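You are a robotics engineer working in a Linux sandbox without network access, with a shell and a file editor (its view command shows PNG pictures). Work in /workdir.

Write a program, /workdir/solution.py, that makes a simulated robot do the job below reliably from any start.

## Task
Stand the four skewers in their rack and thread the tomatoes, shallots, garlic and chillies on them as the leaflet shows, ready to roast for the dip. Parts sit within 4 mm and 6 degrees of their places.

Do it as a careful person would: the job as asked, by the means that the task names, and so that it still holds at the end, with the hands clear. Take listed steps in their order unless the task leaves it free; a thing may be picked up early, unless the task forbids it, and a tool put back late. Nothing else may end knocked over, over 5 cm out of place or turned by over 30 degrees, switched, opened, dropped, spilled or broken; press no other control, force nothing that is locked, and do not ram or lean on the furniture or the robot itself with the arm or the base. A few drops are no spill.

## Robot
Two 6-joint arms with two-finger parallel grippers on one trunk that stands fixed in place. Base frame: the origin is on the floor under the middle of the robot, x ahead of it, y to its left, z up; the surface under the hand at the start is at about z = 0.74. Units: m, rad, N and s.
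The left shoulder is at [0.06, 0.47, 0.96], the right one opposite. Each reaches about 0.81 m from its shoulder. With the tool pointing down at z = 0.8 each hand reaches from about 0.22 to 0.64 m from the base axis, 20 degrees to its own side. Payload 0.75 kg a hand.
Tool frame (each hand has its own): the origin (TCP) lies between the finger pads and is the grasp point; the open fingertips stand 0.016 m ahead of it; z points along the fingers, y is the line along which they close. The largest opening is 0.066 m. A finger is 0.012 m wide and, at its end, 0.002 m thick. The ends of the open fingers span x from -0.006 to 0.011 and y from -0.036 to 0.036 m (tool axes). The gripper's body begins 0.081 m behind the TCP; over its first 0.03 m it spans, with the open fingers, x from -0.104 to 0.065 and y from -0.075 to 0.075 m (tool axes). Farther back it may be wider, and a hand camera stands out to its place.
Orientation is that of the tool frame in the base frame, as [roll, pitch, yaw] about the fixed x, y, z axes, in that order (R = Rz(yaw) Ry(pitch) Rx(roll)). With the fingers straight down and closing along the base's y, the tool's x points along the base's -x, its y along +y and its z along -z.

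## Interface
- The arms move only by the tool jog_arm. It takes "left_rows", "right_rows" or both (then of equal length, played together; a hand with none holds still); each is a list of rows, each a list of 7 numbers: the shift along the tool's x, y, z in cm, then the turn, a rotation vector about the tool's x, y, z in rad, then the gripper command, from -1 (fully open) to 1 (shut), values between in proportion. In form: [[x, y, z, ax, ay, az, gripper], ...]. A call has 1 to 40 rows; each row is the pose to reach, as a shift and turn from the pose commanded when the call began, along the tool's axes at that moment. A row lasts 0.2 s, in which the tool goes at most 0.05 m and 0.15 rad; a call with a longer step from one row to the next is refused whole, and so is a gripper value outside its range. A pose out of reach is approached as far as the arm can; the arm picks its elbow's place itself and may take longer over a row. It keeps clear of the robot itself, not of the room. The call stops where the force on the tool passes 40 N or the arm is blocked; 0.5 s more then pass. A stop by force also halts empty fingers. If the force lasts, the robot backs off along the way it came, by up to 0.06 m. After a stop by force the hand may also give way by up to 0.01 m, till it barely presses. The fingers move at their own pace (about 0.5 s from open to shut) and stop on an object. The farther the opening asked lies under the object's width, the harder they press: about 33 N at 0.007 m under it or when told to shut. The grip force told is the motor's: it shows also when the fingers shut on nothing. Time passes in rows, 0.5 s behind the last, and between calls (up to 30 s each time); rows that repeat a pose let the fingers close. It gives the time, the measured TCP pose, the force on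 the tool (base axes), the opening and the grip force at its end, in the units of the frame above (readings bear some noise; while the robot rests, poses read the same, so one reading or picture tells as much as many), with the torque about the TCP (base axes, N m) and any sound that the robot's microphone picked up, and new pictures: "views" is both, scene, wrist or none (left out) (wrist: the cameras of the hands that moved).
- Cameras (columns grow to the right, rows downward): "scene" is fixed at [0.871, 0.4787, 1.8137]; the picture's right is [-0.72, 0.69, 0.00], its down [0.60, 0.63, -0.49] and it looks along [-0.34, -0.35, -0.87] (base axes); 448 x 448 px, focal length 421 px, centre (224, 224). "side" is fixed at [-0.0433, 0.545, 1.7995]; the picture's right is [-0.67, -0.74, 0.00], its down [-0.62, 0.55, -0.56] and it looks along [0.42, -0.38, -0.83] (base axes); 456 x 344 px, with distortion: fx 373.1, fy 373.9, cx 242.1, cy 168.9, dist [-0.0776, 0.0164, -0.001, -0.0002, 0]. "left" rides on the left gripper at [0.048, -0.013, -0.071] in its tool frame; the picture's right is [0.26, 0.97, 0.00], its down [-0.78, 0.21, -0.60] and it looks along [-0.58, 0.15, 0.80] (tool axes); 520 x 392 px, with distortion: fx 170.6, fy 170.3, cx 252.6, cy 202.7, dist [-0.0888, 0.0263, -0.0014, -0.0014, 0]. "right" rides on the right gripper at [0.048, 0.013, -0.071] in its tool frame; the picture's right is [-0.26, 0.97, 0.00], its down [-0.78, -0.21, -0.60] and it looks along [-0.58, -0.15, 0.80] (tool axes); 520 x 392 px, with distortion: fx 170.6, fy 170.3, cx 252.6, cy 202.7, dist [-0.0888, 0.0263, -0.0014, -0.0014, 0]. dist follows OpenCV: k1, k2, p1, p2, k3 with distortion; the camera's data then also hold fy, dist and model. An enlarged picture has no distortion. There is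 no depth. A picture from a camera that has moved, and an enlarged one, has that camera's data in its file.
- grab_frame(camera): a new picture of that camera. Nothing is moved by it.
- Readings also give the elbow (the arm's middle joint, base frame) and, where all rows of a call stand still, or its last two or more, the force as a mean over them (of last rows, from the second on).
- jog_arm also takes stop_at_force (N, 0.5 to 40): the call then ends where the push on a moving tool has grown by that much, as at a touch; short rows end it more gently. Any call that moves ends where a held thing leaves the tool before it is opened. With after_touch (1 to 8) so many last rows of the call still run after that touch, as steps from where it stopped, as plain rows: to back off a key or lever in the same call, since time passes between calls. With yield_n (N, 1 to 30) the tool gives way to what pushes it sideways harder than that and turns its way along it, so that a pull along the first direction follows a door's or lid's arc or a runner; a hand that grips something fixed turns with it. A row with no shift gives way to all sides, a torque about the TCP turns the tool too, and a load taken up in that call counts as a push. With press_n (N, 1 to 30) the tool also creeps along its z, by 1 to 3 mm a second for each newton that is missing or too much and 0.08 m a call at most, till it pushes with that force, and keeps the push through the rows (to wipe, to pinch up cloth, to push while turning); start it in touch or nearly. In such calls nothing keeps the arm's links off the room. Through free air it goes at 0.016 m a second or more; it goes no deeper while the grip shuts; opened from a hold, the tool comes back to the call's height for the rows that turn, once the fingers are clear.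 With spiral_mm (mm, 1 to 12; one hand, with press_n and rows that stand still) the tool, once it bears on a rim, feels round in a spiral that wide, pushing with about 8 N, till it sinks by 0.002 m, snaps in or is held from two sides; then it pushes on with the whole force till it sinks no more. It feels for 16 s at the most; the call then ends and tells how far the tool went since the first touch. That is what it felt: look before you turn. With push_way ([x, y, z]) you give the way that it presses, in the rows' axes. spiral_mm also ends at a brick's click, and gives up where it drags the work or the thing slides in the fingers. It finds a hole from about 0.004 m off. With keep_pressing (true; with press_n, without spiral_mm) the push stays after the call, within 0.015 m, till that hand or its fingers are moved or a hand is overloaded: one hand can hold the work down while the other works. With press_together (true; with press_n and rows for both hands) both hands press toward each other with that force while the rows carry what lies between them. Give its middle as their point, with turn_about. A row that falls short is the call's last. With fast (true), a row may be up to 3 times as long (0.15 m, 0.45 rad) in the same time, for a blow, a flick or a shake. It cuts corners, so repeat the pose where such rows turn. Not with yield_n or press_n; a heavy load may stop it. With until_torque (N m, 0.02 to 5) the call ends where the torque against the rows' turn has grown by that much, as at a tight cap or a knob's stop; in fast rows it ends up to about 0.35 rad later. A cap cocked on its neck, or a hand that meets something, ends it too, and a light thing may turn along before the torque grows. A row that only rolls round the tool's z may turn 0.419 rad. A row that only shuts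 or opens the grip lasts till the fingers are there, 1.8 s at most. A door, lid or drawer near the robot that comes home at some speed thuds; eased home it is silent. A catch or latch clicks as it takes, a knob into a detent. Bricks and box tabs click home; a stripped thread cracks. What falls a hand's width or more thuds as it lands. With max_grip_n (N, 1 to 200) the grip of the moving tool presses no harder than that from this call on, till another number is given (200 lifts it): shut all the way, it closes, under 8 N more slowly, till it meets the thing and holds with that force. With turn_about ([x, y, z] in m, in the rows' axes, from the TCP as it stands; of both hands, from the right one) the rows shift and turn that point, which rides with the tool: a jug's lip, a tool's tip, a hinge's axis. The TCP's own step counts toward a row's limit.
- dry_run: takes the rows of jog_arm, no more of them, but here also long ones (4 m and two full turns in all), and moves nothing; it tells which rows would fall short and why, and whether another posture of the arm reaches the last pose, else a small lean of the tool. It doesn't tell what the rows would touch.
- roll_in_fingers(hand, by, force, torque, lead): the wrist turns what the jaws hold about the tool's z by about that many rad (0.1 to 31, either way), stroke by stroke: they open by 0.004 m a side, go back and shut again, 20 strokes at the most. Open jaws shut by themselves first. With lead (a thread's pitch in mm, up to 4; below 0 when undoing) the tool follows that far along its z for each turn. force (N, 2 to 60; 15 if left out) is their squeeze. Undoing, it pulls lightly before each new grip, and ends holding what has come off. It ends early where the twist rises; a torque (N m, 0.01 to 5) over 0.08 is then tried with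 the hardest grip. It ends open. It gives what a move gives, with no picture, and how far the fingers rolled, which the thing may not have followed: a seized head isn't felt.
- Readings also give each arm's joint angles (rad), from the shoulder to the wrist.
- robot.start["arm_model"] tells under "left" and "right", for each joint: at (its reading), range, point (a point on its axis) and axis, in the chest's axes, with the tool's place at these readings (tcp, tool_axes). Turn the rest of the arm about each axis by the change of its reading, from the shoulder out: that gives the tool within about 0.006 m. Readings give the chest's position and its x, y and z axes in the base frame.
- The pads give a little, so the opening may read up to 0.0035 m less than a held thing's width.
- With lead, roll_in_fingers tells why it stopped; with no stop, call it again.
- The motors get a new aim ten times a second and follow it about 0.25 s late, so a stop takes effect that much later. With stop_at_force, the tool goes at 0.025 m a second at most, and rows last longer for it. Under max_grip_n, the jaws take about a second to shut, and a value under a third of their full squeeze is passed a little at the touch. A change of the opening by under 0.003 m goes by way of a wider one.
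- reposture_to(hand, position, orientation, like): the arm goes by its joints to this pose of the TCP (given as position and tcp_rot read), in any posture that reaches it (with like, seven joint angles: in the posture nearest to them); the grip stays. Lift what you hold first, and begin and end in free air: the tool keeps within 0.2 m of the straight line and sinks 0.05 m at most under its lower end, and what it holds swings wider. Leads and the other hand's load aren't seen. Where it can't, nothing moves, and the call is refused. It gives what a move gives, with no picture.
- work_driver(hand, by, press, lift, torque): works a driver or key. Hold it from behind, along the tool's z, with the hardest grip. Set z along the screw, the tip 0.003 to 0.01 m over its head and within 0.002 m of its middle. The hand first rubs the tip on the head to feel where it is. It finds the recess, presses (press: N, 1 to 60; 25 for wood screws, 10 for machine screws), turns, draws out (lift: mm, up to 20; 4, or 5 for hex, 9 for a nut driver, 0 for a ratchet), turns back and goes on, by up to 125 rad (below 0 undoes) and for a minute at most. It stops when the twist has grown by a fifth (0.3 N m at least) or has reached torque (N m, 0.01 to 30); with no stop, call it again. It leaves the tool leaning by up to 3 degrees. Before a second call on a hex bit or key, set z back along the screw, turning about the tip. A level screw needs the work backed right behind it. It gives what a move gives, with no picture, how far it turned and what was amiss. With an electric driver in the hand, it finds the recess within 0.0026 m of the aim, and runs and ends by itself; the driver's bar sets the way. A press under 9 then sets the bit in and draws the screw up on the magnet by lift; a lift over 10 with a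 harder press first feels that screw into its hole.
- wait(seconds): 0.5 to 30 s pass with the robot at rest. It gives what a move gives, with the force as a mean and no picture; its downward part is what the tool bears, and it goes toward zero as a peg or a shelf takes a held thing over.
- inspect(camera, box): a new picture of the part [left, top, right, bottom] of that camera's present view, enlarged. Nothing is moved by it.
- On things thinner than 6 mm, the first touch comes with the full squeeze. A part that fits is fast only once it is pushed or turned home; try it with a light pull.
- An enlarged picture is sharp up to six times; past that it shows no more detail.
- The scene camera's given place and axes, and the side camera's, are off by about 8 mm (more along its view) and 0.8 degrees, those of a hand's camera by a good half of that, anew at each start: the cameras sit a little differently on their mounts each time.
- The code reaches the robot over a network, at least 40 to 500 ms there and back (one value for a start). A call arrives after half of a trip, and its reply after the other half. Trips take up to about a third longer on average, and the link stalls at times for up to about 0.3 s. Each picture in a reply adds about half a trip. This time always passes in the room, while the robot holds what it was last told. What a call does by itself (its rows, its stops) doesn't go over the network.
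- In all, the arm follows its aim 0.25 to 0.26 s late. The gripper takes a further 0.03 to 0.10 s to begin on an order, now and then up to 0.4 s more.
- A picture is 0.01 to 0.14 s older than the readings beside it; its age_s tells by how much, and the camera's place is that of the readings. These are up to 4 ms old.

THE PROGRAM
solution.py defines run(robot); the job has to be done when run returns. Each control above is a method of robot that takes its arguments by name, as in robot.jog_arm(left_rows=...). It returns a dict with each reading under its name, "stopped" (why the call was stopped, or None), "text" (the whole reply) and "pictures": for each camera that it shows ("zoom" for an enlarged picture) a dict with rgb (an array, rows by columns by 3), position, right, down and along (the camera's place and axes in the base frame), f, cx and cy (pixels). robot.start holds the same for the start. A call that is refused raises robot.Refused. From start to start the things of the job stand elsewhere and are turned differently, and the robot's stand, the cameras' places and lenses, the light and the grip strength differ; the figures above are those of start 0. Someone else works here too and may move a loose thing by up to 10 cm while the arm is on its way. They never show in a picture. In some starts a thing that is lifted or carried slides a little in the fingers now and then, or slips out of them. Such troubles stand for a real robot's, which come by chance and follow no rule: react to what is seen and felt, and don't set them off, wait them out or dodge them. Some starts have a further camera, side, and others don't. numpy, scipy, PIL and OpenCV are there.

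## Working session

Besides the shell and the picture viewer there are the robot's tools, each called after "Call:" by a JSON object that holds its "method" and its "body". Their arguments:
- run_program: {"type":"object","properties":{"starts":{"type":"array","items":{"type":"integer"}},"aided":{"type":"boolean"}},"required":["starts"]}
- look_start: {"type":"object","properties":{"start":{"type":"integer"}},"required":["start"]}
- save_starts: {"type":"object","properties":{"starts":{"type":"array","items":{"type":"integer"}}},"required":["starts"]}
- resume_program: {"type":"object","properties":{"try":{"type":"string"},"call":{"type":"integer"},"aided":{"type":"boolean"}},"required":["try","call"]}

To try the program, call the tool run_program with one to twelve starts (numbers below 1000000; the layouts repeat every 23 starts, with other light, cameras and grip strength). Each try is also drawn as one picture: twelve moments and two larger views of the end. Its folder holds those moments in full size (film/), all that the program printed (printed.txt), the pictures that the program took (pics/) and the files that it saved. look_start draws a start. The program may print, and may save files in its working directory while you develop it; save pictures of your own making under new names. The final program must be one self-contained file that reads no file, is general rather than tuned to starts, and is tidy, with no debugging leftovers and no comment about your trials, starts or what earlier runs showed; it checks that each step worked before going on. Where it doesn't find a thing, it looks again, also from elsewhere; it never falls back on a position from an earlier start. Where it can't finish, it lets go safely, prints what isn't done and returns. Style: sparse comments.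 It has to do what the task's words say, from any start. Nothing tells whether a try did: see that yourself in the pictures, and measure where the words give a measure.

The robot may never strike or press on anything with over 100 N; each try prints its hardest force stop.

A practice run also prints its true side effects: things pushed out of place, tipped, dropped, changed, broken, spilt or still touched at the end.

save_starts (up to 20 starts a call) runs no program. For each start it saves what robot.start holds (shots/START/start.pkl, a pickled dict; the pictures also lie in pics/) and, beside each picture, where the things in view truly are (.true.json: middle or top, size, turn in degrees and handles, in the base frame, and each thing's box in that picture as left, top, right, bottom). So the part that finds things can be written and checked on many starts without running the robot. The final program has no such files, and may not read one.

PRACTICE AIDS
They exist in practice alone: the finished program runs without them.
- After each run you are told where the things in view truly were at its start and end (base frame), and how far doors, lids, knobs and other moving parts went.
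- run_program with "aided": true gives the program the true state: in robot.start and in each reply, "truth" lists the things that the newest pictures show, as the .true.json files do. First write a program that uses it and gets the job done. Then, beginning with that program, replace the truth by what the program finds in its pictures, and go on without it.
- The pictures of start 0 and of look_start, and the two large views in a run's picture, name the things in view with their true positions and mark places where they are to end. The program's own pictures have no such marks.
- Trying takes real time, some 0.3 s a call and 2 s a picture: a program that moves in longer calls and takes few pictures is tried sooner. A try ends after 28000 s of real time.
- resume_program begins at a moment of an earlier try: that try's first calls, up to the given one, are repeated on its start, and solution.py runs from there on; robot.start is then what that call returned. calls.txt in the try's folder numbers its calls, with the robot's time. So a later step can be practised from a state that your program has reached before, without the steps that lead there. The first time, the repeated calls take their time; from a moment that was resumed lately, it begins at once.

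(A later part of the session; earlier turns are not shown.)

```bash
cd /workdir && cat parts/80_job.py
```

```text
# x, y, z, azimuth, tilt, lean
SURVEY = {
    'left': [(0.33, 0.42, 1.05, 0, 5, 0), (0.28, 0.54, 0.99, 10, -15, 0), (0.42, 0.55, 0.98, 25, 15, 15),
             (0.66, 0.62, 0.97, 20, 20, 0), (0.68, 0.45, 0.97, -10, 25, 0), (0.56, 0.47, 0.97, -20, 5, -15),
             (0.58, 0.30, 0.99, 20, 0, 0), (0.46, 0.30, 0.90, -75, 20, 0), (0.36, 0.28, 0.92, 40, 25, -10),
             (0.30, 0.16, 1.0, -10, -5, 20), (0.40, 0.06, 1.0, -60, 0, 0), (0.55, 0.12, 1.02, -25, 25, -15),
             (0.47, 0.17, 0.97, 70, 0, -15), (0.30, 0.03, 1.05, -100, 15, 0), (0.36, 0.2, 1.1, -30, 10, 0)],
    'right': [(0.33, -0.42, 1.05, 0, 5, 0), (0.28, -0.34, 0.99, 0, -15, 0), (0.42, -0.55, 1.0, 30, 15, -15),
              (0.66, -0.40, 1.01, -10, 25, 0), (0.56, -0.42, 1.02, 20, 5, 15), (0.56, -0.25, 1.03, 70, 10, 0),
              (0.36, -0.28, 1.0, -10, 15, 15), (0.30, -0.16, 1.0, 10, -5, -20), (0.40, -0.06, 1.0, 70, 0, 0),
              (0.52, -0.05, 1.02, 45, 30, 15), (0.33, 0.04, 0.97, 100, 20, 0), (0.41, 0.09, 1.0, 60, 35, -10),
              (0.28, 0.0, 0.93, 20, 15, 20), (0.36, -0.1, 1.1, 40, 15, 0)]}


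Errand = namedtuple('Errand', 'socket limit keep_off side')
UPRIGHT = np.cos(rad(7))
MOST_STEPS, MOST_MISHAPS, MOST_FETCHES = 250, 25, 14


def survey_pose(x, y, z, *angles):
    return Pose(np.array([x, y, z]), tool_axes(*rad(angles)))


def parking(arm):
    return Pose(np.array([0.25, arm.base[1], 1.08]), tool_axes(0.0, 0.0))


def tip_of(skewer):
    return skewer.point + SKEWER.length * skewer.pose.axes[:, 2]


def turn_between(first, second):
    return norm(logm(first.T @ second))


class Cook:
    """The two arms, and what they can see and do."""

    def __init__(self, robot):
        self.arms = [Arm(robot, side) for side in ('left', 'right')]
        self.scene = self.active = None
        self.safe_height = 0.0
        self.rack_seen = self.scene_seen = True

    # Moving about

    def travel(self, arm, pose, opening=None):
        if self.active not in (None, arm):
            self.park(self.active)
        self.active, self.safe_height = arm, pose.point[2]
        if opening is not None:
            arm.opening = min(opening, WIDEST)
        if self.scene:
            arm.follow(route(self.scene, arm, pose, max(arm.opening, arm.width)))
        else:
            arm.follow(np.linspace(arm.q, arm.joints(*pose), 4)[1:])

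    def park(self, arm):
        self.travel(arm, parking(arm))
        self.active = None

    def rise(self, arm):
        arm.move(*raised(arm, arm.pose(), max(self.safe_height, arm.pose().point[2] + 0.005), 0.15), step=0.015)

    def release(self, arm):
        arm.holds(None, None)
        arm.set_opening(arm.width + 0.014)
        self.rise(arm)

    def look_from_above(self, arm, point, height, near=None, insistence=8, sights=(-UP,)):
        pose = vantage(self.scene, arm, point, height, arm.joints(*near) if near else arm.q, insistence, sights)
        self.travel(arm, pose, None if arm.load else WIDEST)

    # Taking stock

    def tour(self, arm, lowest, shift):
        views, close = [], []
        for k, pose in enumerate(SURVEY[arm.side]):
            pose = raised(arm, survey_pose(*pose), lowest)
            shifted = Pose(pose.point + shift, pose.axes)
            self.travel(arm, shifted if arm.spare(*shifted) > 0.15 else pose, None if arm.load else WIDEST)
            views.append(arm.look())
            if k % 4 == 0 and not self.scene:
                close.append(arm.look(carry(arm.pose(), (FINGERTIP, np.eye(3))).point, 0.08))
        return views, close

    def survey(self, shift):
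        """Calibrates the arms and finds everything."""
        for arm in self.arms:
            arm.resync()
        self.park(self.arms[1])
        views, tips = {}, {}
        for arm in self.arms:
            views[arm], close = self.tour(arm, 0, shift)
            arm.white, tips[arm] = grey_point(views[arm]), fingertips(close)
        groups = calibrate(self.arms, views, tips)
        places = adjust(self.arms, groups, tips)
        views = sum(views.values(), [])
        scene = Scene(views)
        adjust(self.arms, groups, tips, [scene.resting_height(g[0].kind, p) for g, p in zip(groups, places)])
        for view in views:
            view.place()
        self.scene = scene
        self.take_stock(views)
        note('survey', len(groups), [len(t) for t in tips.values()])  # dev
        LOG.append(('cal', [a.errors.copy() for a in self.arms], [(t.kind.name, t.pose) for t in scene.things], scene.rack))  # dev

    def take_stock(self, views=None):
        """Finds the rack and all loose things afresh."""
        scene = self.scene
        shift = 0.025 * heading(self.arms[0].reply['clock'])
        views = views or [view for arm in self.arms for view in self.tour(arm, 0.98, shift)[0]]
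        scene.find_fixtures(views)
        scene.things = scene.mounted() + [arm.load for arm in self.arms if arm.load]
        seen = [s for view in views for s in self.strays(view, KINDS)]
        found = []
        for group in cluster(seen, np.array([ground(s) for s in seen]), 0.015, 1):
            point = np.median([ground(s) for s in group[:4]], 0)
            result = fit_piece([s.view for s in group[:4]], group[0].kind, point, None, [0.003] * 3 + [0.01] * 3)
            found.append((result.score * min(len(group), 4), Thing(group[0].kind, *result[:2])))
        for slot in moved(SLOTS, upright(scene.holder)) + PLATE * UP:
            near = sorted(views, key=lambda view: norm(view.point - slot))[:4]
            result = fit(near, SKEWER.parts[:2], slot, np.eye(3), [0.003, 0.003, 0.001, 0.01, 0.01, 1e-4])
            note('  slot', result.scores)  # dev
            found.append((result.scores[1], Thing(SKEWER, *result[:2])))
        for evidence, thing in sorted(found, key=lambda pair: -pair[0]):
            if scene.lacks(thing.kind) and evidence > 0.55 and all(norm(t.point - thing.point) > 0.014
                                                                   for t in scene.things):
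                scene.things.append(thing)
        for point in skewer_marks(views, scene) if scene.lacks(SKEWER) else ():
            if scene.lacks(SKEWER):
                self.spot_stray(point)
        self.rack_seen = self.scene_seen = True
        note('stock', [len(scene.loose(k)) for k in (SKEWER, *KINDS)], np.array(sorted(e for e, _ in found)))  # dev

    def spot_stray(self, point):
        """Looks closely for a skewer that has been dropped."""
        arm, views = self.nearest_arm(point), []
        for side in (1, -1):
            sight = unit(0.4 * side * unit(np.cross(point - arm.base, UP)) - UP)
            self.look_from_above(arm, point, 0.96, None, 20, [sight])
            views.append(self.masked(arm.look(point, 0.24), []))
        result = fit_stray(views, point)
        trace('stray skewer', result, result)  # dev
        if result.score > 0.51 and all(norm(t.point - result.point) > 0.01 for t in self.scene.things):
            self.scene.things.append(Thing(SKEWER, *result[:2]))
            audit(self.scene.things[-1])  # dev

    def strays(self, view, kinds, sought=None):
        """Sightings that no known thing accounts for."""
        known = [t for t in self.scene.things if not t.lost and t is not sought and t.kind is not SKEWER]
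        return [s for s in sightings(view, kinds)
                if all(norm(np.cross((t.point - view.point) @ view.axes, s.ray))
                       > t.kind.reach * (0.7 if t.socket is None else 1.2)
                       for t in known if t.kind.colour is s.kind.colour or t.socket is not None)]

    def nearest_arm(self, point):
        return min(self.arms, key=lambda arm: norm(arm.base - point) - 0.1 * (arm is self.active) + bool(arm.load))

    def search(self, thing):
        """Looks round the place where a thing was last."""
        if thing.socket is not None and thing.sought < 2:
            thing.sought += 1
            self.search_rack()
            return self.review(self.active, thing.socket)
        self.scene_seen, thing.socket = False, None
        if thing.kind is SKEWER:
            return
        last = thing.point * [1, 1, 0] + TABLE * UP
        arm = self.nearest_arm(last)
        for height in (0.96, 1.04):
            self.look_from_above(arm, last, height)
            seen = [ground(s) for s in self.strays(arm.look(), [thing.kind])]
            if seen:
                thing.pose = Pose(min(seen, key=lambda point: norm(point - last)), np.eye(3))
                thing.lost, thing.tipped, self.scene_seen = False, False, True
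                note('found', thing.kind.name, thing.point)  # dev
                return

    def search_rack(self):
        self.scene_seen = False
        arm = self.active or self.nearest_arm(self.scene.rack.point)
        views = []
        for end in self.scene.sockets()[[0, -1]]:
            self.look_from_above(arm, end, 1.01, insistence=3)
            views.append(arm.look())
        best = self.fit_rack(views, self.scene.rack)
        if best.score < 0.7:
            point, yaw = find_rack(views)
            best = max((self.fit_rack(views, Place(point + shift * heading(yaw), yaw))
                        for shift in np.arange(-3, 4) * 0.015), key=lambda f: f.score)
        self.scene.shift_rack(Place(best.point, yaw_of(best.axes)))
        self.spot_rack(views)
        self.rack_seen = self.scene_seen = True

    # Measuring

    def masked(self, view, hulls):
        arm = view.arm
        return view.without(hulls + (arm.load.hulls(carry(view.tool, arm.hold)) if arm.load else []))

    def fit_rack(self, views, place):
        scene = self.scene
        motion = carry(upright(place), invert(upright(scene.rack)))
        aboard = [hull for t in scene.mounted() for hull in t.hulls(carry(motion, t.pose))]
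        views = [self.masked(view, aboard) for view in views]
        parts, fits = [RACK_PLATE] + RACK_RINGS, []
        for first, sigma in (([RACK_PLATE], [0.005, 0.005, 0.0007, 0.002, 0.002, 0.05]),
                             (parts, [0.004, 0.004, 0.003, 0.002, 0.002, 0.02])):
            if not fits or fits[0].score < 0.78:
                rough = fit(views, first, *upright(place), sigma)
                fits.append(fit(views, parts, *rough[:2], [0.002, 0.002, 0.001, 0.004, 0.004, 0.007], 4))
        return max(fits, key=lambda f: f.score)

    def spot_rack(self, views):
        """Measures the rack; it has to be about where it was."""
        result = self.fit_rack(views, self.scene.rack)
        trace('rack', result, upright(self.scene.rack))  # dev
        if result.score < 0.5 or result.count < 30:
            self.rack_seen = False
            raise Trouble('the rack is not where it was')
        self.scene.shift_rack(Place(result.point, yaw_of(result.axes)))

    def rack_view(self, arm, socket):
        return arm.look((self.scene.sockets()[socket] + self.scene.rack.point) / 2, 0.26)

    def check_rack(self, arm, socket, near):
        """Measures the rack from a safe height, on the way to a pose."""
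        self.look_from_above(arm, self.scene.sockets()[socket], 1.0 if arm.load else 0.97, near, 0)
        self.spot_rack([self.rack_view(arm, socket)])

    def fit_loose(self, views, thing, point):
        kind = thing.kind
        height = thing.socket is None and self.scene.resting_height(kind, point)
        loose = [0.0007, 0.01, 0.01] if height else [0.002, 0.1, 0.1]
        point = np.r_[point[:2], height or point[2]]
        result = fit_piece(views, kind, point, None, [0.003, 0.003, *loose, 1e-4, 0.015])
        return fit(views, kind.parts, *result[:2], [0.001, 0.001, *loose, 0.1 if kind.period else 1e-4, 0.015])

    def spot(self, arm, thing):
        """Measures a loose vegetable from above and, if it does not seem to stand upright, from the side too."""
        kind, view = thing.kind, self.close_up(arm, thing)
        result = self.fit_loose([view], thing, thing.point)
        near = [ground(s) for s in self.strays(view, [kind], thing)]
        if result.score < 0.8:
            result = max([result] + [self.fit_loose([view], thing, point) for point in near], key=lambda f: f.score)
        if result.scores[0] < 0.8 or result.scores[1] < 0.7 or result.axes[2, 2] < UPRIGHT:
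            point = min(near, key=lambda point: norm(point - result.point), default=result.point)
            if near or result.score > 0.45:
                around = yaw_of(result.axes) + rad([90, 270] if kind.pointed else np.arange(0, 360, 30))
                self.look_from_above(arm, point, point[2] + 0.06, None, 20, unit(heading(around) - UP))
                views = [view, arm.look(point, 2 * kind.reach + 0.04)]
                tipped = fit_tipped(views, kind, point)
                result = fit(views, kind.parts, *result[:2], [0.001] * 3 + [0.01, 0.01, 0.05, 0.01])
                trace('tipped ' + kind.name, tipped, result)  # dev
                result = tipped if tipped.score > result.score + 0.02 else result
        thing.tipped = result.axes[2, 2] < UPRIGHT
        turn = yaw_of(result.axes) - yaw_of(thing.pose.axes)
        turn = 0 if thing.tipped else wrap(turn, kind.period or 1e-9) - turn
        self.accept(thing, result._replace(axes=result.axes @ rot(2, turn)))

    def still_there(self, arm, thing):
        return fit([self.close_up(arm, thing)], thing.kind.parts, *thing.pose, [0.0015] * 3 + [0.01] * 3).score > 0.85

    def respot(self, view, thing):
        """Measures a thing again just before it is gripped, as this posture has it."""
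        if thing.kind is SKEWER:
            if thing.socket is not None:
                return self.spot_skewer([view], thing.socket)
            sigma = [0.003, 0.003, 0.001, 0.02, 0.02, 0.02 * norm(thing.pose.axes[:2, 2]) + 1e-4]
        else:
            sigma = [0.0015, 0.0015, 0.001, 0.005, 0.005, 0.02 if thing.kind.pointed else 1e-4, 0.015]
        self.accept(thing, fit([view], thing.kind.parts, *thing.pose, sigma, 4))

    def accept(self, thing, result):
        trace('spot ' + thing.kind.name, result, thing.pose)  # dev
        if result.score < (0.52 if thing.fallen() else 0.65) or result.count < 25:
            thing.lost = True
            raise Trouble('a %s is not where it was' % thing.kind.name)
        thing.pose = Pose(*result[:2])
        audit(thing)  # dev

    def close_up(self, arm, thing):
        if thing.kind is SKEWER:
            return arm.look(thing.point + 0.07 * thing.pose.axes[:, 2], 0.17)
        return arm.look(thing.point, 2 * thing.kind.reach + 0.04)

    def spot_grasp(self, arm):
        """Measures the load while it still rests, when its height tells how far it is from the camera."""
        thing, kind = arm.load, arm.load.kind
        views = [self.close_up(arm, thing)]
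        sigma = [0.0012, 0.0012, 0.0005, 0.04, 0.04, 0.08 if kind.pointed else 1e-4, 0.025]
        turns = [0, -wrap(np.arctan2(*arm.hold.axes[1, :2]), np.pi)][:1 + kind.pointed]
        result = max((fit(views, kind.held(arm.hold), thing.point, thing.pose.axes @ rot(2, turn), sigma)
< truncated lines 297-509 >
...avel(arm, lifted(pose, HOVER))
        arm.lower(lifted(pose, 0.002))
        self.release(arm)

    def aim(self, arm, end, point, yaw, tolerance):
        """Brings the load, upright, with its lower end to a point."""
        for attempt in range(5):
            changed = self.spot_load(arm)
            if np.isinf(changed):
                raise BadHold('the %s does not sit well in the fingers' % arm.load.kind.name)
            miss = arm.load.point + end * arm.load.pose.axes[:, 2] - point
            if attempt and changed < 0.001 and norm(miss[:2]) < tolerance and abs(miss[2]) < 0.005:
                note('  aimed', miss * 1000)  # dev
                return
            pose = self.tool_for(arm, point - end * UP, yaw)
            if arm.spare(*pose) < 0.05:
                raise BadHold('the %s cannot be brought upright' % arm.load.kind.name)
            arm.settle(pose, 0.0012, 0.004, arm.hold.point + end * arm.hold.axes[:, 2])
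        raise Trouble('the %s could not be lined up' % arm.load.kind.name)

    def enter(self, arm, height):
        """Lowers the load to a height and checks that nothing held it up."""
        pose = lifted(arm.pose(), height - arm.load.point[2])
        arm.move(*pose, step=0.005)
        if arm.pose().point[2] - pose.point[2] > 0.003:
            arm.move(*pose, step=0.005)
        changed = self.guard_shift(arm) if arm.load.kind is SKEWER else self.spot_load(arm)
        note('  entered', (arm.pose().point - pose.point) * 1000, changed * 1000)  # dev
        if changed > 0.0035:
            raise BadHold('the %s was pushed askew as it went in' % arm.load.kind.name)
        if arm.load.point[2] - height > 0.004:
            raise Trouble('the %s did not go in' % arm.load.kind.name)

    def stand_skewer(self, arm, socket):
        skewer, scene = arm.load, self.scene
        goal = self.goal(SKEWER, socket)
        yaw = self.easiest_yaw(arm, goal)[0]
        self.check_rack(arm, socket, lifted(self.tool_for(arm, goal.point, yaw), HOVER))
        self.travel(arm, lifted(self.tool_for(arm, scene.sockets()[socket], yaw), HOVER))
        self.spot_rack([arm.look(), arm.look(scene.sockets()[socket] + 0.02 * UP, 0.12)])
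        foot = scene.sockets()[socket]
        mouth = foot + (SOCKET_TOP - SEAT) * UP
        self.aim(arm, 0, mouth + 0.008 * UP, yaw, 0.002)
        self.enter(arm, mouth[2] - 0.011)
        left = arm.lower(self.tool_for(arm, foot, yaw))
        note('  stood', (skewer.point - foot) * 1000)  # dev
        if left > 0.008:
            raise Trouble('the skewer did not go home')
        self.release(arm)
        skewer.socket, skewer.pose = socket, Pose(foot, np.eye(3))
        self.review(arm, socket)

    def thread(self, arm, socket):
        kind = arm.load.kind
        goal = self.goal(kind, socket)
        yaw = self.easiest_yaw(arm, goal)[0]
        self.check_rack(arm, socket, lifted(self.tool_for(arm, goal.point, yaw), goal.lift))
        goal = self.goal(kind, socket)
        yaw += wrap(goal.yaw - yaw, kind.period or 1e-9)
        hover = lifted(self.tool_for(arm, goal.point, yaw), goal.lift)
        views = []
        for pose in sorted(asides(arm, hover), key=lambda pose: norm(pose.point - arm.pose().point)):
            self.travel(arm, pose)
            views.append(arm.look(goal.skewer.point + 0.125 * UP, 0.11))
        foot = self.spot_skewer(views, socket)
        tip = tip_of(goal.skewer)
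        arm.move(*self.tool_for(arm, tip + (kind.half + 0.014) * UP, yaw), step=0.012)
        self.aim(arm, -kind.half, tip + 0.007 * UP, yaw, 0.0015)
        self.enter(arm, tip[2] + kind.half - 0.014)
        self.seat(arm, socket, yaw, foot)

    def seat(self, arm, socket, yaw, foot=None):
        """Slides the load down its skewer, which that also sets upright."""
        piece = arm.load
        goal = self.goal(piece.kind, socket, foot)
        piece.socket = socket
        pose = self.tool_for(arm, goal.point, yaw)
        pose = lifted(pose, shortfall(goal, pose))
        arm.move(*lifted(pose, 0.005), step=0.01)
        arm.settle(lifted(pose, 0.004), 0.0012, 0.004, arm.hold.point, tries=3)
        left = arm.lower(pose)
        self.check_pierced(arm, goal.skewer)
        note('  down', shortfall(goal, self.tool_for(arm, goal.point, yaw)) * 1000, (arm.pose().point - pose.point) * 1000, np.degrees(logm(arm.pose().axes @ pose.axes.T)))  # dev
        if left > 0.006:
            raise Trouble('the %s did not slide down' % piece.kind.name)
        self.release(arm)
        piece.pose = upright((goal.point, yaw))
        self.review(arm, socket)

    def draw_rack(self, drag):
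        scene, arm, grip = self.scene, drag.arm, drag.grip
        self.travel(arm, lifted(carry(upright(scene.rack), grip), HOVER + 0.02), 0.05)
        self.spot_rack([arm.look()])
        if norm(scene.rack.point - drag.way[0].point) > 0.01 or abs(scene.rack.yaw - drag.way[0].yaw) > 0.1:
            return
        pose = carry(upright(scene.rack), grip)
        arm.move(*lifted(pose, 0.03))
        arm.settle(lifted(pose, 0.03), 0.002, 0.006, tries=3)
        arm.lower(pose)
        self.rack_seen = False
        arm.set_opening(0, max_grip_n=200)
        note('  rack grip', arm.side, grip.point, arm.width * 1000)  # dev
        if not 0.022 < arm.width < 0.032:
            raise Trouble('the fingers missed the rack')
        way = np.array([arm.joints(*carry(upright(place), grip)) for place in drag.way])
        try:
            arm.follow(np.linspace(way[:-1], way[1:], 3)[1:].swapaxes(0, 1).reshape(-1, 6))
            arm.follow([2 * way[-1] - arm.q])
        finally:
            point, axes = carry(arm.pose(), invert(grip))
            scene.shift_rack(Place(point, yaw_of(axes)))
        note('  drawn', (arm.pose().point - arm.pose(way[-1]).point) * 1000)  # dev
        self.release(arm)


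class Job(Cook):
    """The steps of the leaflet, in their order."""

    def __init__(self, robot):
        super().__init__(robot)
        self.refusal = robot.Refused
        self.errand = self.good_rack = None
        self.searches = 0
        self.unchecked = set(range(len(SOCKETS)))

    def fetch(self, thing, socket, keep_off=()):
        """Takes up a thing for a socket or, with no socket, to clear the rack's way."""
        thing.fetches += 1
        goal = None if socket is None else self.goal(thing.kind, socket)
        grip = choose_grip(self.scene, self.arms, thing, goal, keep_off)
        note(thing.kind.name, thing.point, socket, grip.arm.side, np.degrees(np.arccos(-(thing.pose.axes @ grip.pose.axes)[2, 2])), grip.use, grip.sweep, grip.cost, grip.arm.reply['clock'])  # dev
        self.errand = Errand(socket, grip.cost + 6 if grip.use is DIRECT else 0, keep_off, thing.next_up())
        if self.take(thing, grip) and thing.socket is not None:
            yaw = yaw_of(thing.pose.axes)
            turn = wrap(goal.yaw - yaw, thing.kind.period or 1e-9)
            if grip.use is DIRECT and abs(turn) < rad(30):
                return self.seat(grip.arm, socket, yaw + turn)
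            self.rise(grip.arm)
            thing.socket = None

    def deliver(self, arm):
        kind = arm.load.kind
        socket, limit, keep_off, side = self.errand
        goal = None if socket is None else self.goal(kind, socket)
        self.errand = self.errand._replace(limit=limit - 1.5)
        if arm.load.fallen() and limit <= 0:
            self.turn_round(arm)
        elif kind is SKEWER and limit > -4:
            costs = {k: self.easiest_yaw(arm, self.goal(kind, k))[1] + 5 * (k != socket) for k in self.open_sockets(kind)}
            self.stand_skewer(arm, min(costs, key=costs.get))
        elif arm.load.tipped:
            self.set_upright(arm, side, keep_off)
        elif goal and self.easiest_yaw(arm, goal)[1] < limit:
            self.thread(arm, socket)
        else:
            self.lay_down(arm, choose_stop(self.scene, self.arms, arm, goal, keep_off))

    def open_sockets(self, kind):
        return [k for k in range(len(SOCKETS)) if len(self.scene.stack(k)) == (SKEWER, *KINDS).index(kind)]

    def candidates(self, kind):
        return [t for t in self.scene.loose(kind) if t.fetches < MOST_FETCHES]

    def pair_costs(self, things, sockets):
        """The effort of taking each thing up, and of taking it straight to each socket."""
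        scene, kind = self.scene, things[0].kind
        picks = np.array([[pick_effort(scene, arm, t)[0] for arm in self.arms] for t in things])
        puts = np.array([[put_effort(scene, arm, things[0], self.goal(kind, k)) for arm in self.arms] for k in sockets])
        return picks.min((1, 2)), (picks[:, None] + puts).min((2, 3))

    def next_skewer(self):
        """The sockets far from the holder come first; a skewer may be handed on to them from a nearer one."""
        scene = self.scene
        far = norm(scene.sockets() - scene.holder.point)
        sockets = sorted(self.open_sockets(SKEWER), key=lambda k: -far[k])
        things = self.candidates(SKEWER) + [t for t in scene.mounted() if len(scene.stack(t.socket)) == 1]
        things = [t for t in things if t.fallen()] or things
        costs = self.pair_costs(things, sockets)[1] + 4 * np.arange(len(sockets))
        for row, thing in zip(costs, things):
            if thing.socket is not None:
                row += np.where(far[sockets] > far[thing.socket], 4, np.inf)
        row, column = np.unravel_index(costs.argmin(), costs.shape)
        return things[row], sockets[column]

    def next_pair(self, kind):
        """The loose thing and the open socket to do next."""
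        if kind is SKEWER:
            return self.next_skewer()
        sockets, things = self.open_sockets(kind), self.candidates(kind)
        if any(t.tipped for t in things):
            return next(t for t in things if t.tipped), sockets[0]
        picks, direct = self.pair_costs(things, sockets)
        costs = np.minimum(direct, np.minimum(picks, 99)[:, None] + 6)
        rows, columns = linear_sum_assignment(costs)
        best = costs[rows, columns].argmin()
        return things[rows[best]], sockets[columns[best]]

    def place_rack(self):
        """One step towards a rack that both arms can work at; False if it stands well."""
        rack, good = self.scene.rack, self.good_rack
        if good and norm(rack.point - good.point) + 0.1 * abs(rack.yaw - good.yaw) < 0.012:
            return False
        drag = choose_drag(self.scene, self.arms)
        if not drag:
            self.good_rack = rack
            return False
        note('rack', rack.point, np.degrees(rack.yaw), drag.way[-1].point, np.degrees(drag.way[-1].yaw), len(drag.blocking))  # dev
        if drag.blocking:
            self.fetch(drag.blocking[0], None, drag.way)
        else:
            self.draw_rack(drag)
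        return True

    def advance(self):
        """Does the next thing that is due; False when nothing is."""
        scene = self.scene
        lost = [t for t in scene.things if t.lost]
        askew = [t for t in scene.mounted() if t.askew and t.mendings < 3 and t is scene.stack(t.socket)[-1]]
        due = [kind for kind in (SKEWER, *KINDS) if self.open_sockets(kind)]
        at_hand = [kind for kind in due if self.candidates(kind)]
        if not self.scene_seen:
            self.take_stock()
        elif not self.rack_seen:
            self.search_rack()
        elif self.active and self.active.load:
            self.deliver(self.active)
        elif lost:
            self.search(lost[0])
        elif askew:
            askew[0].mendings += 1
            self.fetch(askew[0], askew[0].socket)
        elif due and due[0] not in at_hand and self.searches < 2:
            self.searches += 1
            self.scene_seen = False
        elif at_hand:
            if not self.place_rack():
                self.fetch(*self.next_pair(at_hand[0]))
        elif self.unchecked:
            socket = self.unchecked.pop()
            if scene.stack(socket):
                self.review(self.nearest_arm(scene.sockets()[socket]), socket)
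        else:
            return False
        return True

    def back_off(self):
        """Gets the hand clear after a mishap."""
        arm = self.active
        if not arm.load:
            arm.set_opening(max(arm.opening, arm.width + 0.014))
        self.rise(arm)
        if arm.load:
            arm.load.socket = None

    def work(self):
        mishaps, shaken, most = 0, False, 0
        for _ in range(MOST_STEPS):
            try:
                if shaken:
                    shaken = False
                    self.back_off()
                elif not self.scene:
                    self.survey(0.01 * (mishaps > 0) * heading(2.0 * mishaps))
                elif not self.advance():
                    return
            except (Trouble, self.refusal) as trouble:
                note('TROUBLE', trouble)  # dev
                mishaps += 1
                if mishaps > MOST_MISHAPS:
                    raise
                if isinstance(trouble, BadHold):
                    self.errand = self.errand._replace(limit=min(self.errand.limit, 0))
                if self.active:
                    self.active.shunned.append(self.active.q)
                    shaken = True
            # Postures in which something went wrong are shunned until the job has got further.
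            if self.scene and len(self.scene.mounted()) > most:
                most = len(self.scene.mounted())
                for arm in self.arms:
                    arm.shunned.clear()

    def wind_up(self):
        """Puts down whatever is held and takes the hand away."""
        arm = self.active
        for _ in range(3):
            try:
                if arm.load:
                    self.lay_down(arm, choose_stop(self.scene, self.arms, arm, None))
                self.back_off()
                return self.park(arm)
            except (Trouble, self.refusal) as trouble:
                print('Could not clear the hand:', trouble)

    def left_undone(self):
        if not self.scene:
            return ['the things were not found']
        stacks = [self.scene.stack(socket) for socket in range(len(SOCKETS))]
        return (['place %d has no %s' % (k + 1, kind.name) for k, stack in enumerate(stacks)
                 for kind in (SKEWER, *KINDS)[len(stack):]]
                + ['the %s at place %d is not seen to sit right' % (t.kind.name, t.socket + 1)
                   for stack in stacks for t in stack if t.askew or t.lost])

    def run(self):
        try:
            self.work()
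        except Exception as error:
            print('Gave up:', repr(error))
            TEXT.append(_tb.format_exc())  # dev
        if self.active:
            self.wind_up()
        undone = self.left_undone()
        print('Not done: ' + '; '.join(undone) if undone else 'All four skewers are threaded.')
        print('troubles', sum('TROUBLE' in x for x in TEXT))  # dev


def run(robot):
    Job(robot).run()
```

```bash
cd /workdir && sed -n 295,512p parts/80_job.py
```

```text
        turns = [0, -wrap(np.arctan2(*arm.hold.axes[1, :2]), np.pi)][:1 + kind.pointed]
        result = max((fit(views, kind.held(arm.hold), thing.point, thing.pose.axes @ rot(2, turn), sigma)
                      for turn in turns), key=lambda f: f.score)
        trace('grasp ' + kind.name, result, thing.pose)  # dev
        if result.score < (0.5 if thing.tipped else 0.65):
            arm.holds(None, None)
            raise Trouble('the %s moved as it was gripped' % kind.name)
        thing.size = result.size
        arm.holds(thing, carry(invert(arm.pose()), result[:2]))
        audit(thing)  # dev

    def spot_load(self, arm):
        """Measures how the load sits in the fingers; returns how far that has changed."""
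        thing, kind, hold = arm.load, arm.load.kind, arm.hold
        if kind is SKEWER:
            view = arm.look(thing.point + 0.04 * thing.pose.axes[:, 2], 0.13)
            sigma = [0.001, 0.001, 0.001, 0.02, 0.07, 1e-4, 0.005]
        else:
            view = self.close_up(arm, thing)
            sigma = [0.001, 0.0007, 0.001, 0.04, 0.07, 0.04, 0.006]
        views, parts = [view.in_tool()], kind.held(hold)
        result = fit(views, parts, *hold, sigma, 3, kind.grip * UP, thing.size)
        for widen in (3, 6):
            if result.score < 0.85 or min(result.scores[:3]) < 0.65:
                wide = fit(views, parts, *hold, np.multiply(sigma, [widen, 1, widen, 2, widen, 2, 1]), 5,
                           kind.grip * UP, thing.size)
                result = wide if wide.score > result.score + 0.05 else result
        if not kind.pointed:
            result = result._replace(axes=result.axes @ rot(2, -logm(hold.axes.T @ result.axes)[2]))
        trace('load ' + kind.name, result, hold)  # dev
        if result.score < 0.68 or result.count < 15:
            return np.inf
        arm.holds(thing, Pose(*result[:2]))
        audit(thing)  # dev
        return norm(result.point - hold.point) + 0.015 * turn_between(result.axes, hold.axes)

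    def guard_shift(self, arm):
        """How far the guard of a held skewer has moved; its handle may be hidden."""
        view = arm.look(arm.load.point + SKEWER.guard * UP, 0.08).in_tool()
        result = fit([view], SKEWER.parts[1:2], *arm.hold, [0.0015] * 3 + [0.01] * 3)
        trace('load guard skewer', result, arm.hold)  # dev
        return norm(result.point - arm.hold.point) if result.score > 0.45 else np.inf

    def check_pierced(self, arm, skewer):
        """Checks that the skewer comes out of the load's hole."""
        piece = arm.load
        top, end = piece.kind.half, tip_of(skewer)[2] - piece.point[2]
        view = arm.look(piece.point + min(end, top + 0.03) / 2 * UP, 0.07)
        sigma = [0.0008, 0.0008, 0.002, 0.03, 0.03, 1e-4]
        result = fit([view], [shaft(top, end)], piece.point, np.eye(3), sigma, 4, top * UP)
        trace('pierced skewer', result, (piece.point, np.eye(3)))  # dev
        if result.score < 0.3 and result.count > 10:
            raise Trouble('the skewer did not go through the ' + piece.kind.name)

    def spot_skewer(self, views, socket):
        """Measures the bare part of a skewer in the rack; returns where its foot is."""
        skewer, *pieces = self.scene.stack(socket)
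        views = [self.masked(view, []) for view in views]
        covered = SKEWER.guard + sum(2 * piece.kind.half for piece in pieces)
        parts = [shaft(covered + 0.002, SKEWER.length)] if pieces else SKEWER.parts[1:]
        foot = self.scene.sockets()[socket]
        result = fit(views, parts, foot, np.eye(3), [0.002, 0.002, 0.0012, 0.01, 0.01, 1e-4], 4)
        leaning = fit(views, parts, foot, np.eye(3), [0.002, 0.002, 0.0012, 0.045, 0.045, 1e-4], 5)
        result = leaning if leaning.score > result.score + 0.05 else result
        trace('skewer', result, (foot, np.eye(3)))  # dev
        if result.score < 0.6 or result.count < 10:
            self.rack_seen = False
            raise Trouble('a skewer is not seen in its socket')
        skewer.pose = Pose(*result[:2])
        audit(skewer)  # dev
        return tip_of(skewer) - SKEWER.length * UP if result.axes[2, 2] > np.cos(rad(1.5)) else skewer.point

    def review(self, arm, socket):
        """Checks that the topmost thing of a socket sits as the leaflet shows."""
        *below, top = self.scene.stack(socket)
        kind = top.kind
        middle = top.point + 0.1 * UP * (kind is SKEWER)
        self.look_from_above(arm, middle, 0.95, insistence=8 if below else 0)
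        views = [arm.look(middle, 2 * kind.reach + 0.04 if below else 0.16)]
        self.spot_rack([self.rack_view(arm, socket)])
        top.lost = True
        if not below:
            self.spot_skewer(views, socket)
            top.lost = False
            return
        goal = self.goal(kind, socket)
        yaw = goal.yaw + wrap(yaw_of(top.pose.axes) - goal.yaw, kind.period or 2 * np.pi)
        sigma = [0.002, 0.002, 0.0012, 0.02, 0.02, 0.1 if kind.period else 1e-4, 0.015]
        result = fit(views, kind.parts, goal.point, rot(2, yaw), sigma)
        if result.score < 0.8:
            wide = fit_piece(views, kind, goal.point, None, [0.005, 0.005, 0.002, 0.04, 0.04, 1e-4, 0.015])
            result = max(result, fit(views, kind.parts, *wide[:2], sigma), key=lambda f: f.score)
        trace('on ' + kind.name, result, upright((goal.point, yaw)))  # dev
        if result.score < 0.55:
            raise Trouble('a %s is not on its skewer' % kind.name)
        top.pose, top.lost = Pose(*result[:2]), False
        audit(top)  # dev
        turn = wrap(yaw_of(result.axes) - goal.yaw, kind.period or 1e-9)
        miss = result.point - goal.point
        top.askew = norm(miss) > 0.01 or abs(miss[2]) > 0.004 or abs(turn) > rad(3.5)
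        note('  review', kind.name, (result.point - goal.point) * 1000, np.degrees(turn), top.askew)  # dev

    # Handling

    def goal(self, kind, socket, foot=None):
        foot = self.scene.sockets()[socket] if foot is None else foot
        if kind is SKEWER:
            return Goal(foot, 0.0, HOVER, None)
        below = SKEWER.guard + sum(2 * other.half for other in KINDS[:KINDS.index(kind)])
        return Goal(foot + (below + kind.half) * UP, self.scene.rack.yaw + TIP_ANGLE,
                    SKEWER.length + 0.014 - below, self.scene.stack(socket)[0])

    def approach(self, arm, thing, grip, opening):
        """Brings the open hand over a thing and measures it; False if it lies otherwise than planned."""
        planned, tipped = thing.pose, thing.tipped
        lift = HOVER if thing.socket is None else self.goal(thing.kind, thing.socket).lift
        if thing.socket is not None:
            self.check_rack(arm, thing.socket, lifted(carry(planned, grip), lift))
        elif thing.kind is not SKEWER:
            self.look_from_above(arm, thing.point, thing.point[2] + 0.07, lifted(carry(planned, grip), lift))
            if not thing.tipped or not self.still_there(arm, thing):
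                self.spot(arm, thing)
        if (norm(thing.point - planned.point) > 0.006 or turn_between(thing.pose.axes, planned.axes) > rad(10)
                or thing.tipped != tipped):
            return False
        self.travel(arm, lifted(carry(thing.pose, grip), lift), opening + 0.02)
        self.respot(self.close_up(arm, thing), thing)
        return True

    def take(self, thing, grip):
        """Grips a thing and lifts it, or nudges it into line; True if it is held."""
        kind, arm = thing.kind, grip.arm
        if not self.approach(arm, thing, grip.pose, grip.opening):
            return False
        first = pose = carry(thing.pose, grip.pose)
        if grip.sweep:
            first, pose = sweep_poses(self.scene, thing, pose, grip.sweep)
        arm.opening = min(grip.opening, WIDEST)
        arm.move(*lifted(first, kind.half + 0.015))
        arm.settle(lifted(first, kind.half + 0.015), 0.0015, 0.006, tries=3)
        left = arm.lower(first)
        if grip.sweep:
            note('  slipped in', (arm.pose().point - first.point) * 1000, (pose.point - first.point) * 1000)  # dev
            arm.move(arm.pose().point + 0.45 * (pose.point - first.point) * [1, 1, 0], pose.axes, step=0.003)
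            arm.move(*pose, step=0.003)
            thing.pose = carry(pose, invert(grip.pose))
            left = arm.lower(pose)
        thing.hemmed = True
        if left > 0.004:
            raise Trouble('the fingers did not get down to the ' + kind.name)
        arm.set_opening(0, max_grip_n=kind.squeeze)
        note('  shut', left * 1000, arm.width * 1000, grip.widest * 1000, (arm.pose().point - pose.point) * 1000)  # dev
        if arm.width > grip.widest:
            raise Trouble('the fingers caught something beside the ' + kind.name)
        thing.hemmed = False
        if arm.width < kind.thinnest:
            raise Trouble('the fingers missed the ' + kind.name)
        if grip.use is NUDGE:
            askew = np.arctan2(*pose.axes[1::-1, 1]) - np.arctan2(*thing.pose.axes[1::-1, 0]) - np.pi / 2
            thing.pose = Pose(thing.point, rot(2, wrap(askew, np.pi)) @ thing.pose.axes)
            self.release(arm)
            return False
        point, axes = carry(invert(arm.pose()), thing.pose)
        arm.holds(thing, Pose(point - [0, (point + kind.grip * axes[:, 2])[1], 0], axes))
        if kind is not SKEWER:
            self.spot_grasp(arm)
        if thing.socket is None or kind is SKEWER:
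            self.rise(arm)
            thing.socket = None
        else:
            arm.move(*lifted(arm.pose(), 0.004))
        return True

    def tool_for(self, arm, point, yaw):
        return carry(upright((point, yaw)), invert(arm.hold))

    def easiest_yaw(self, arm, goal):
        yaws = goal_yaws(arm.load.kind, goal)
        costs = goal_effort(self.scene, arm, arm.load, goal, self.tool_for(arm, goal.point, yaws), arm.width)
        return yaws[costs.argmin()], costs.min()

    def lay_down(self, arm, goal):
        self.travel(arm, lifted(self.tool_for(arm, goal.point, goal.yaw), HOVER))
        doubt = 0.004 * np.isinf(self.spot_load(arm))
        arm.lower(self.tool_for(arm, goal.point + doubt * UP, goal.yaw))
        self.release(arm)

    def set_upright(self, arm, side, keep_off):
        """Lays the load down turned so far that it stands, or topples, with that side up."""
        thing = arm.load
        pose = choose_righting(self.scene, self.arms, arm, side, keep_off)
        self.travel(arm, lifted(pose, HOVER))
        falling = np.cross(thing.pose.axes @ side, UP)
        toppling = thing.kind.pointed and norm(falling) > 0.3
        arm.lower(lifted(pose, -0.002 * toppling))
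        note('  set', (arm.pose().point - pose.point) * 1000)  # dev
        arm.holds(None, None)
        thing.pose = Pose(thing.point, expm(falling) @ thing.pose.axes)
        width, back = arm.width, unit(np.cross(falling, UP)) * toppling
        if toppling:
            # The lower finger slides out from under it while the upper one draws its top over.
            arm.swing(back, 0.0025)
            arm.opening = width + 0.004
            arm.swing(back, 0.013)
        arm.opening = width + 0.012
        arm.move(arm.pose().point + 0.006 * back + 0.005 * abs(pose.axes[2, 1]) * UP, pose.axes, step=0.003)
        arm.opening = min(width + 0.02, WIDEST)
        arm.move(arm.pose().point - 0.025 * pose.axes[:, 2] + 0.003 * UP, pose.axes, step=0.005)
        self.rise(arm)
        self.look_from_above(arm, thing.point, thing.point[2] + 0.07)
        self.spot(arm, thing)

    def turn_round(self, arm):
        pose = choose_turn(self.scene, self.arms, arm)
        self.travel(arm, lifted(pose, HOVER))
        arm.lower(lifted(pose, 0.002))
        self.release(arm)
```

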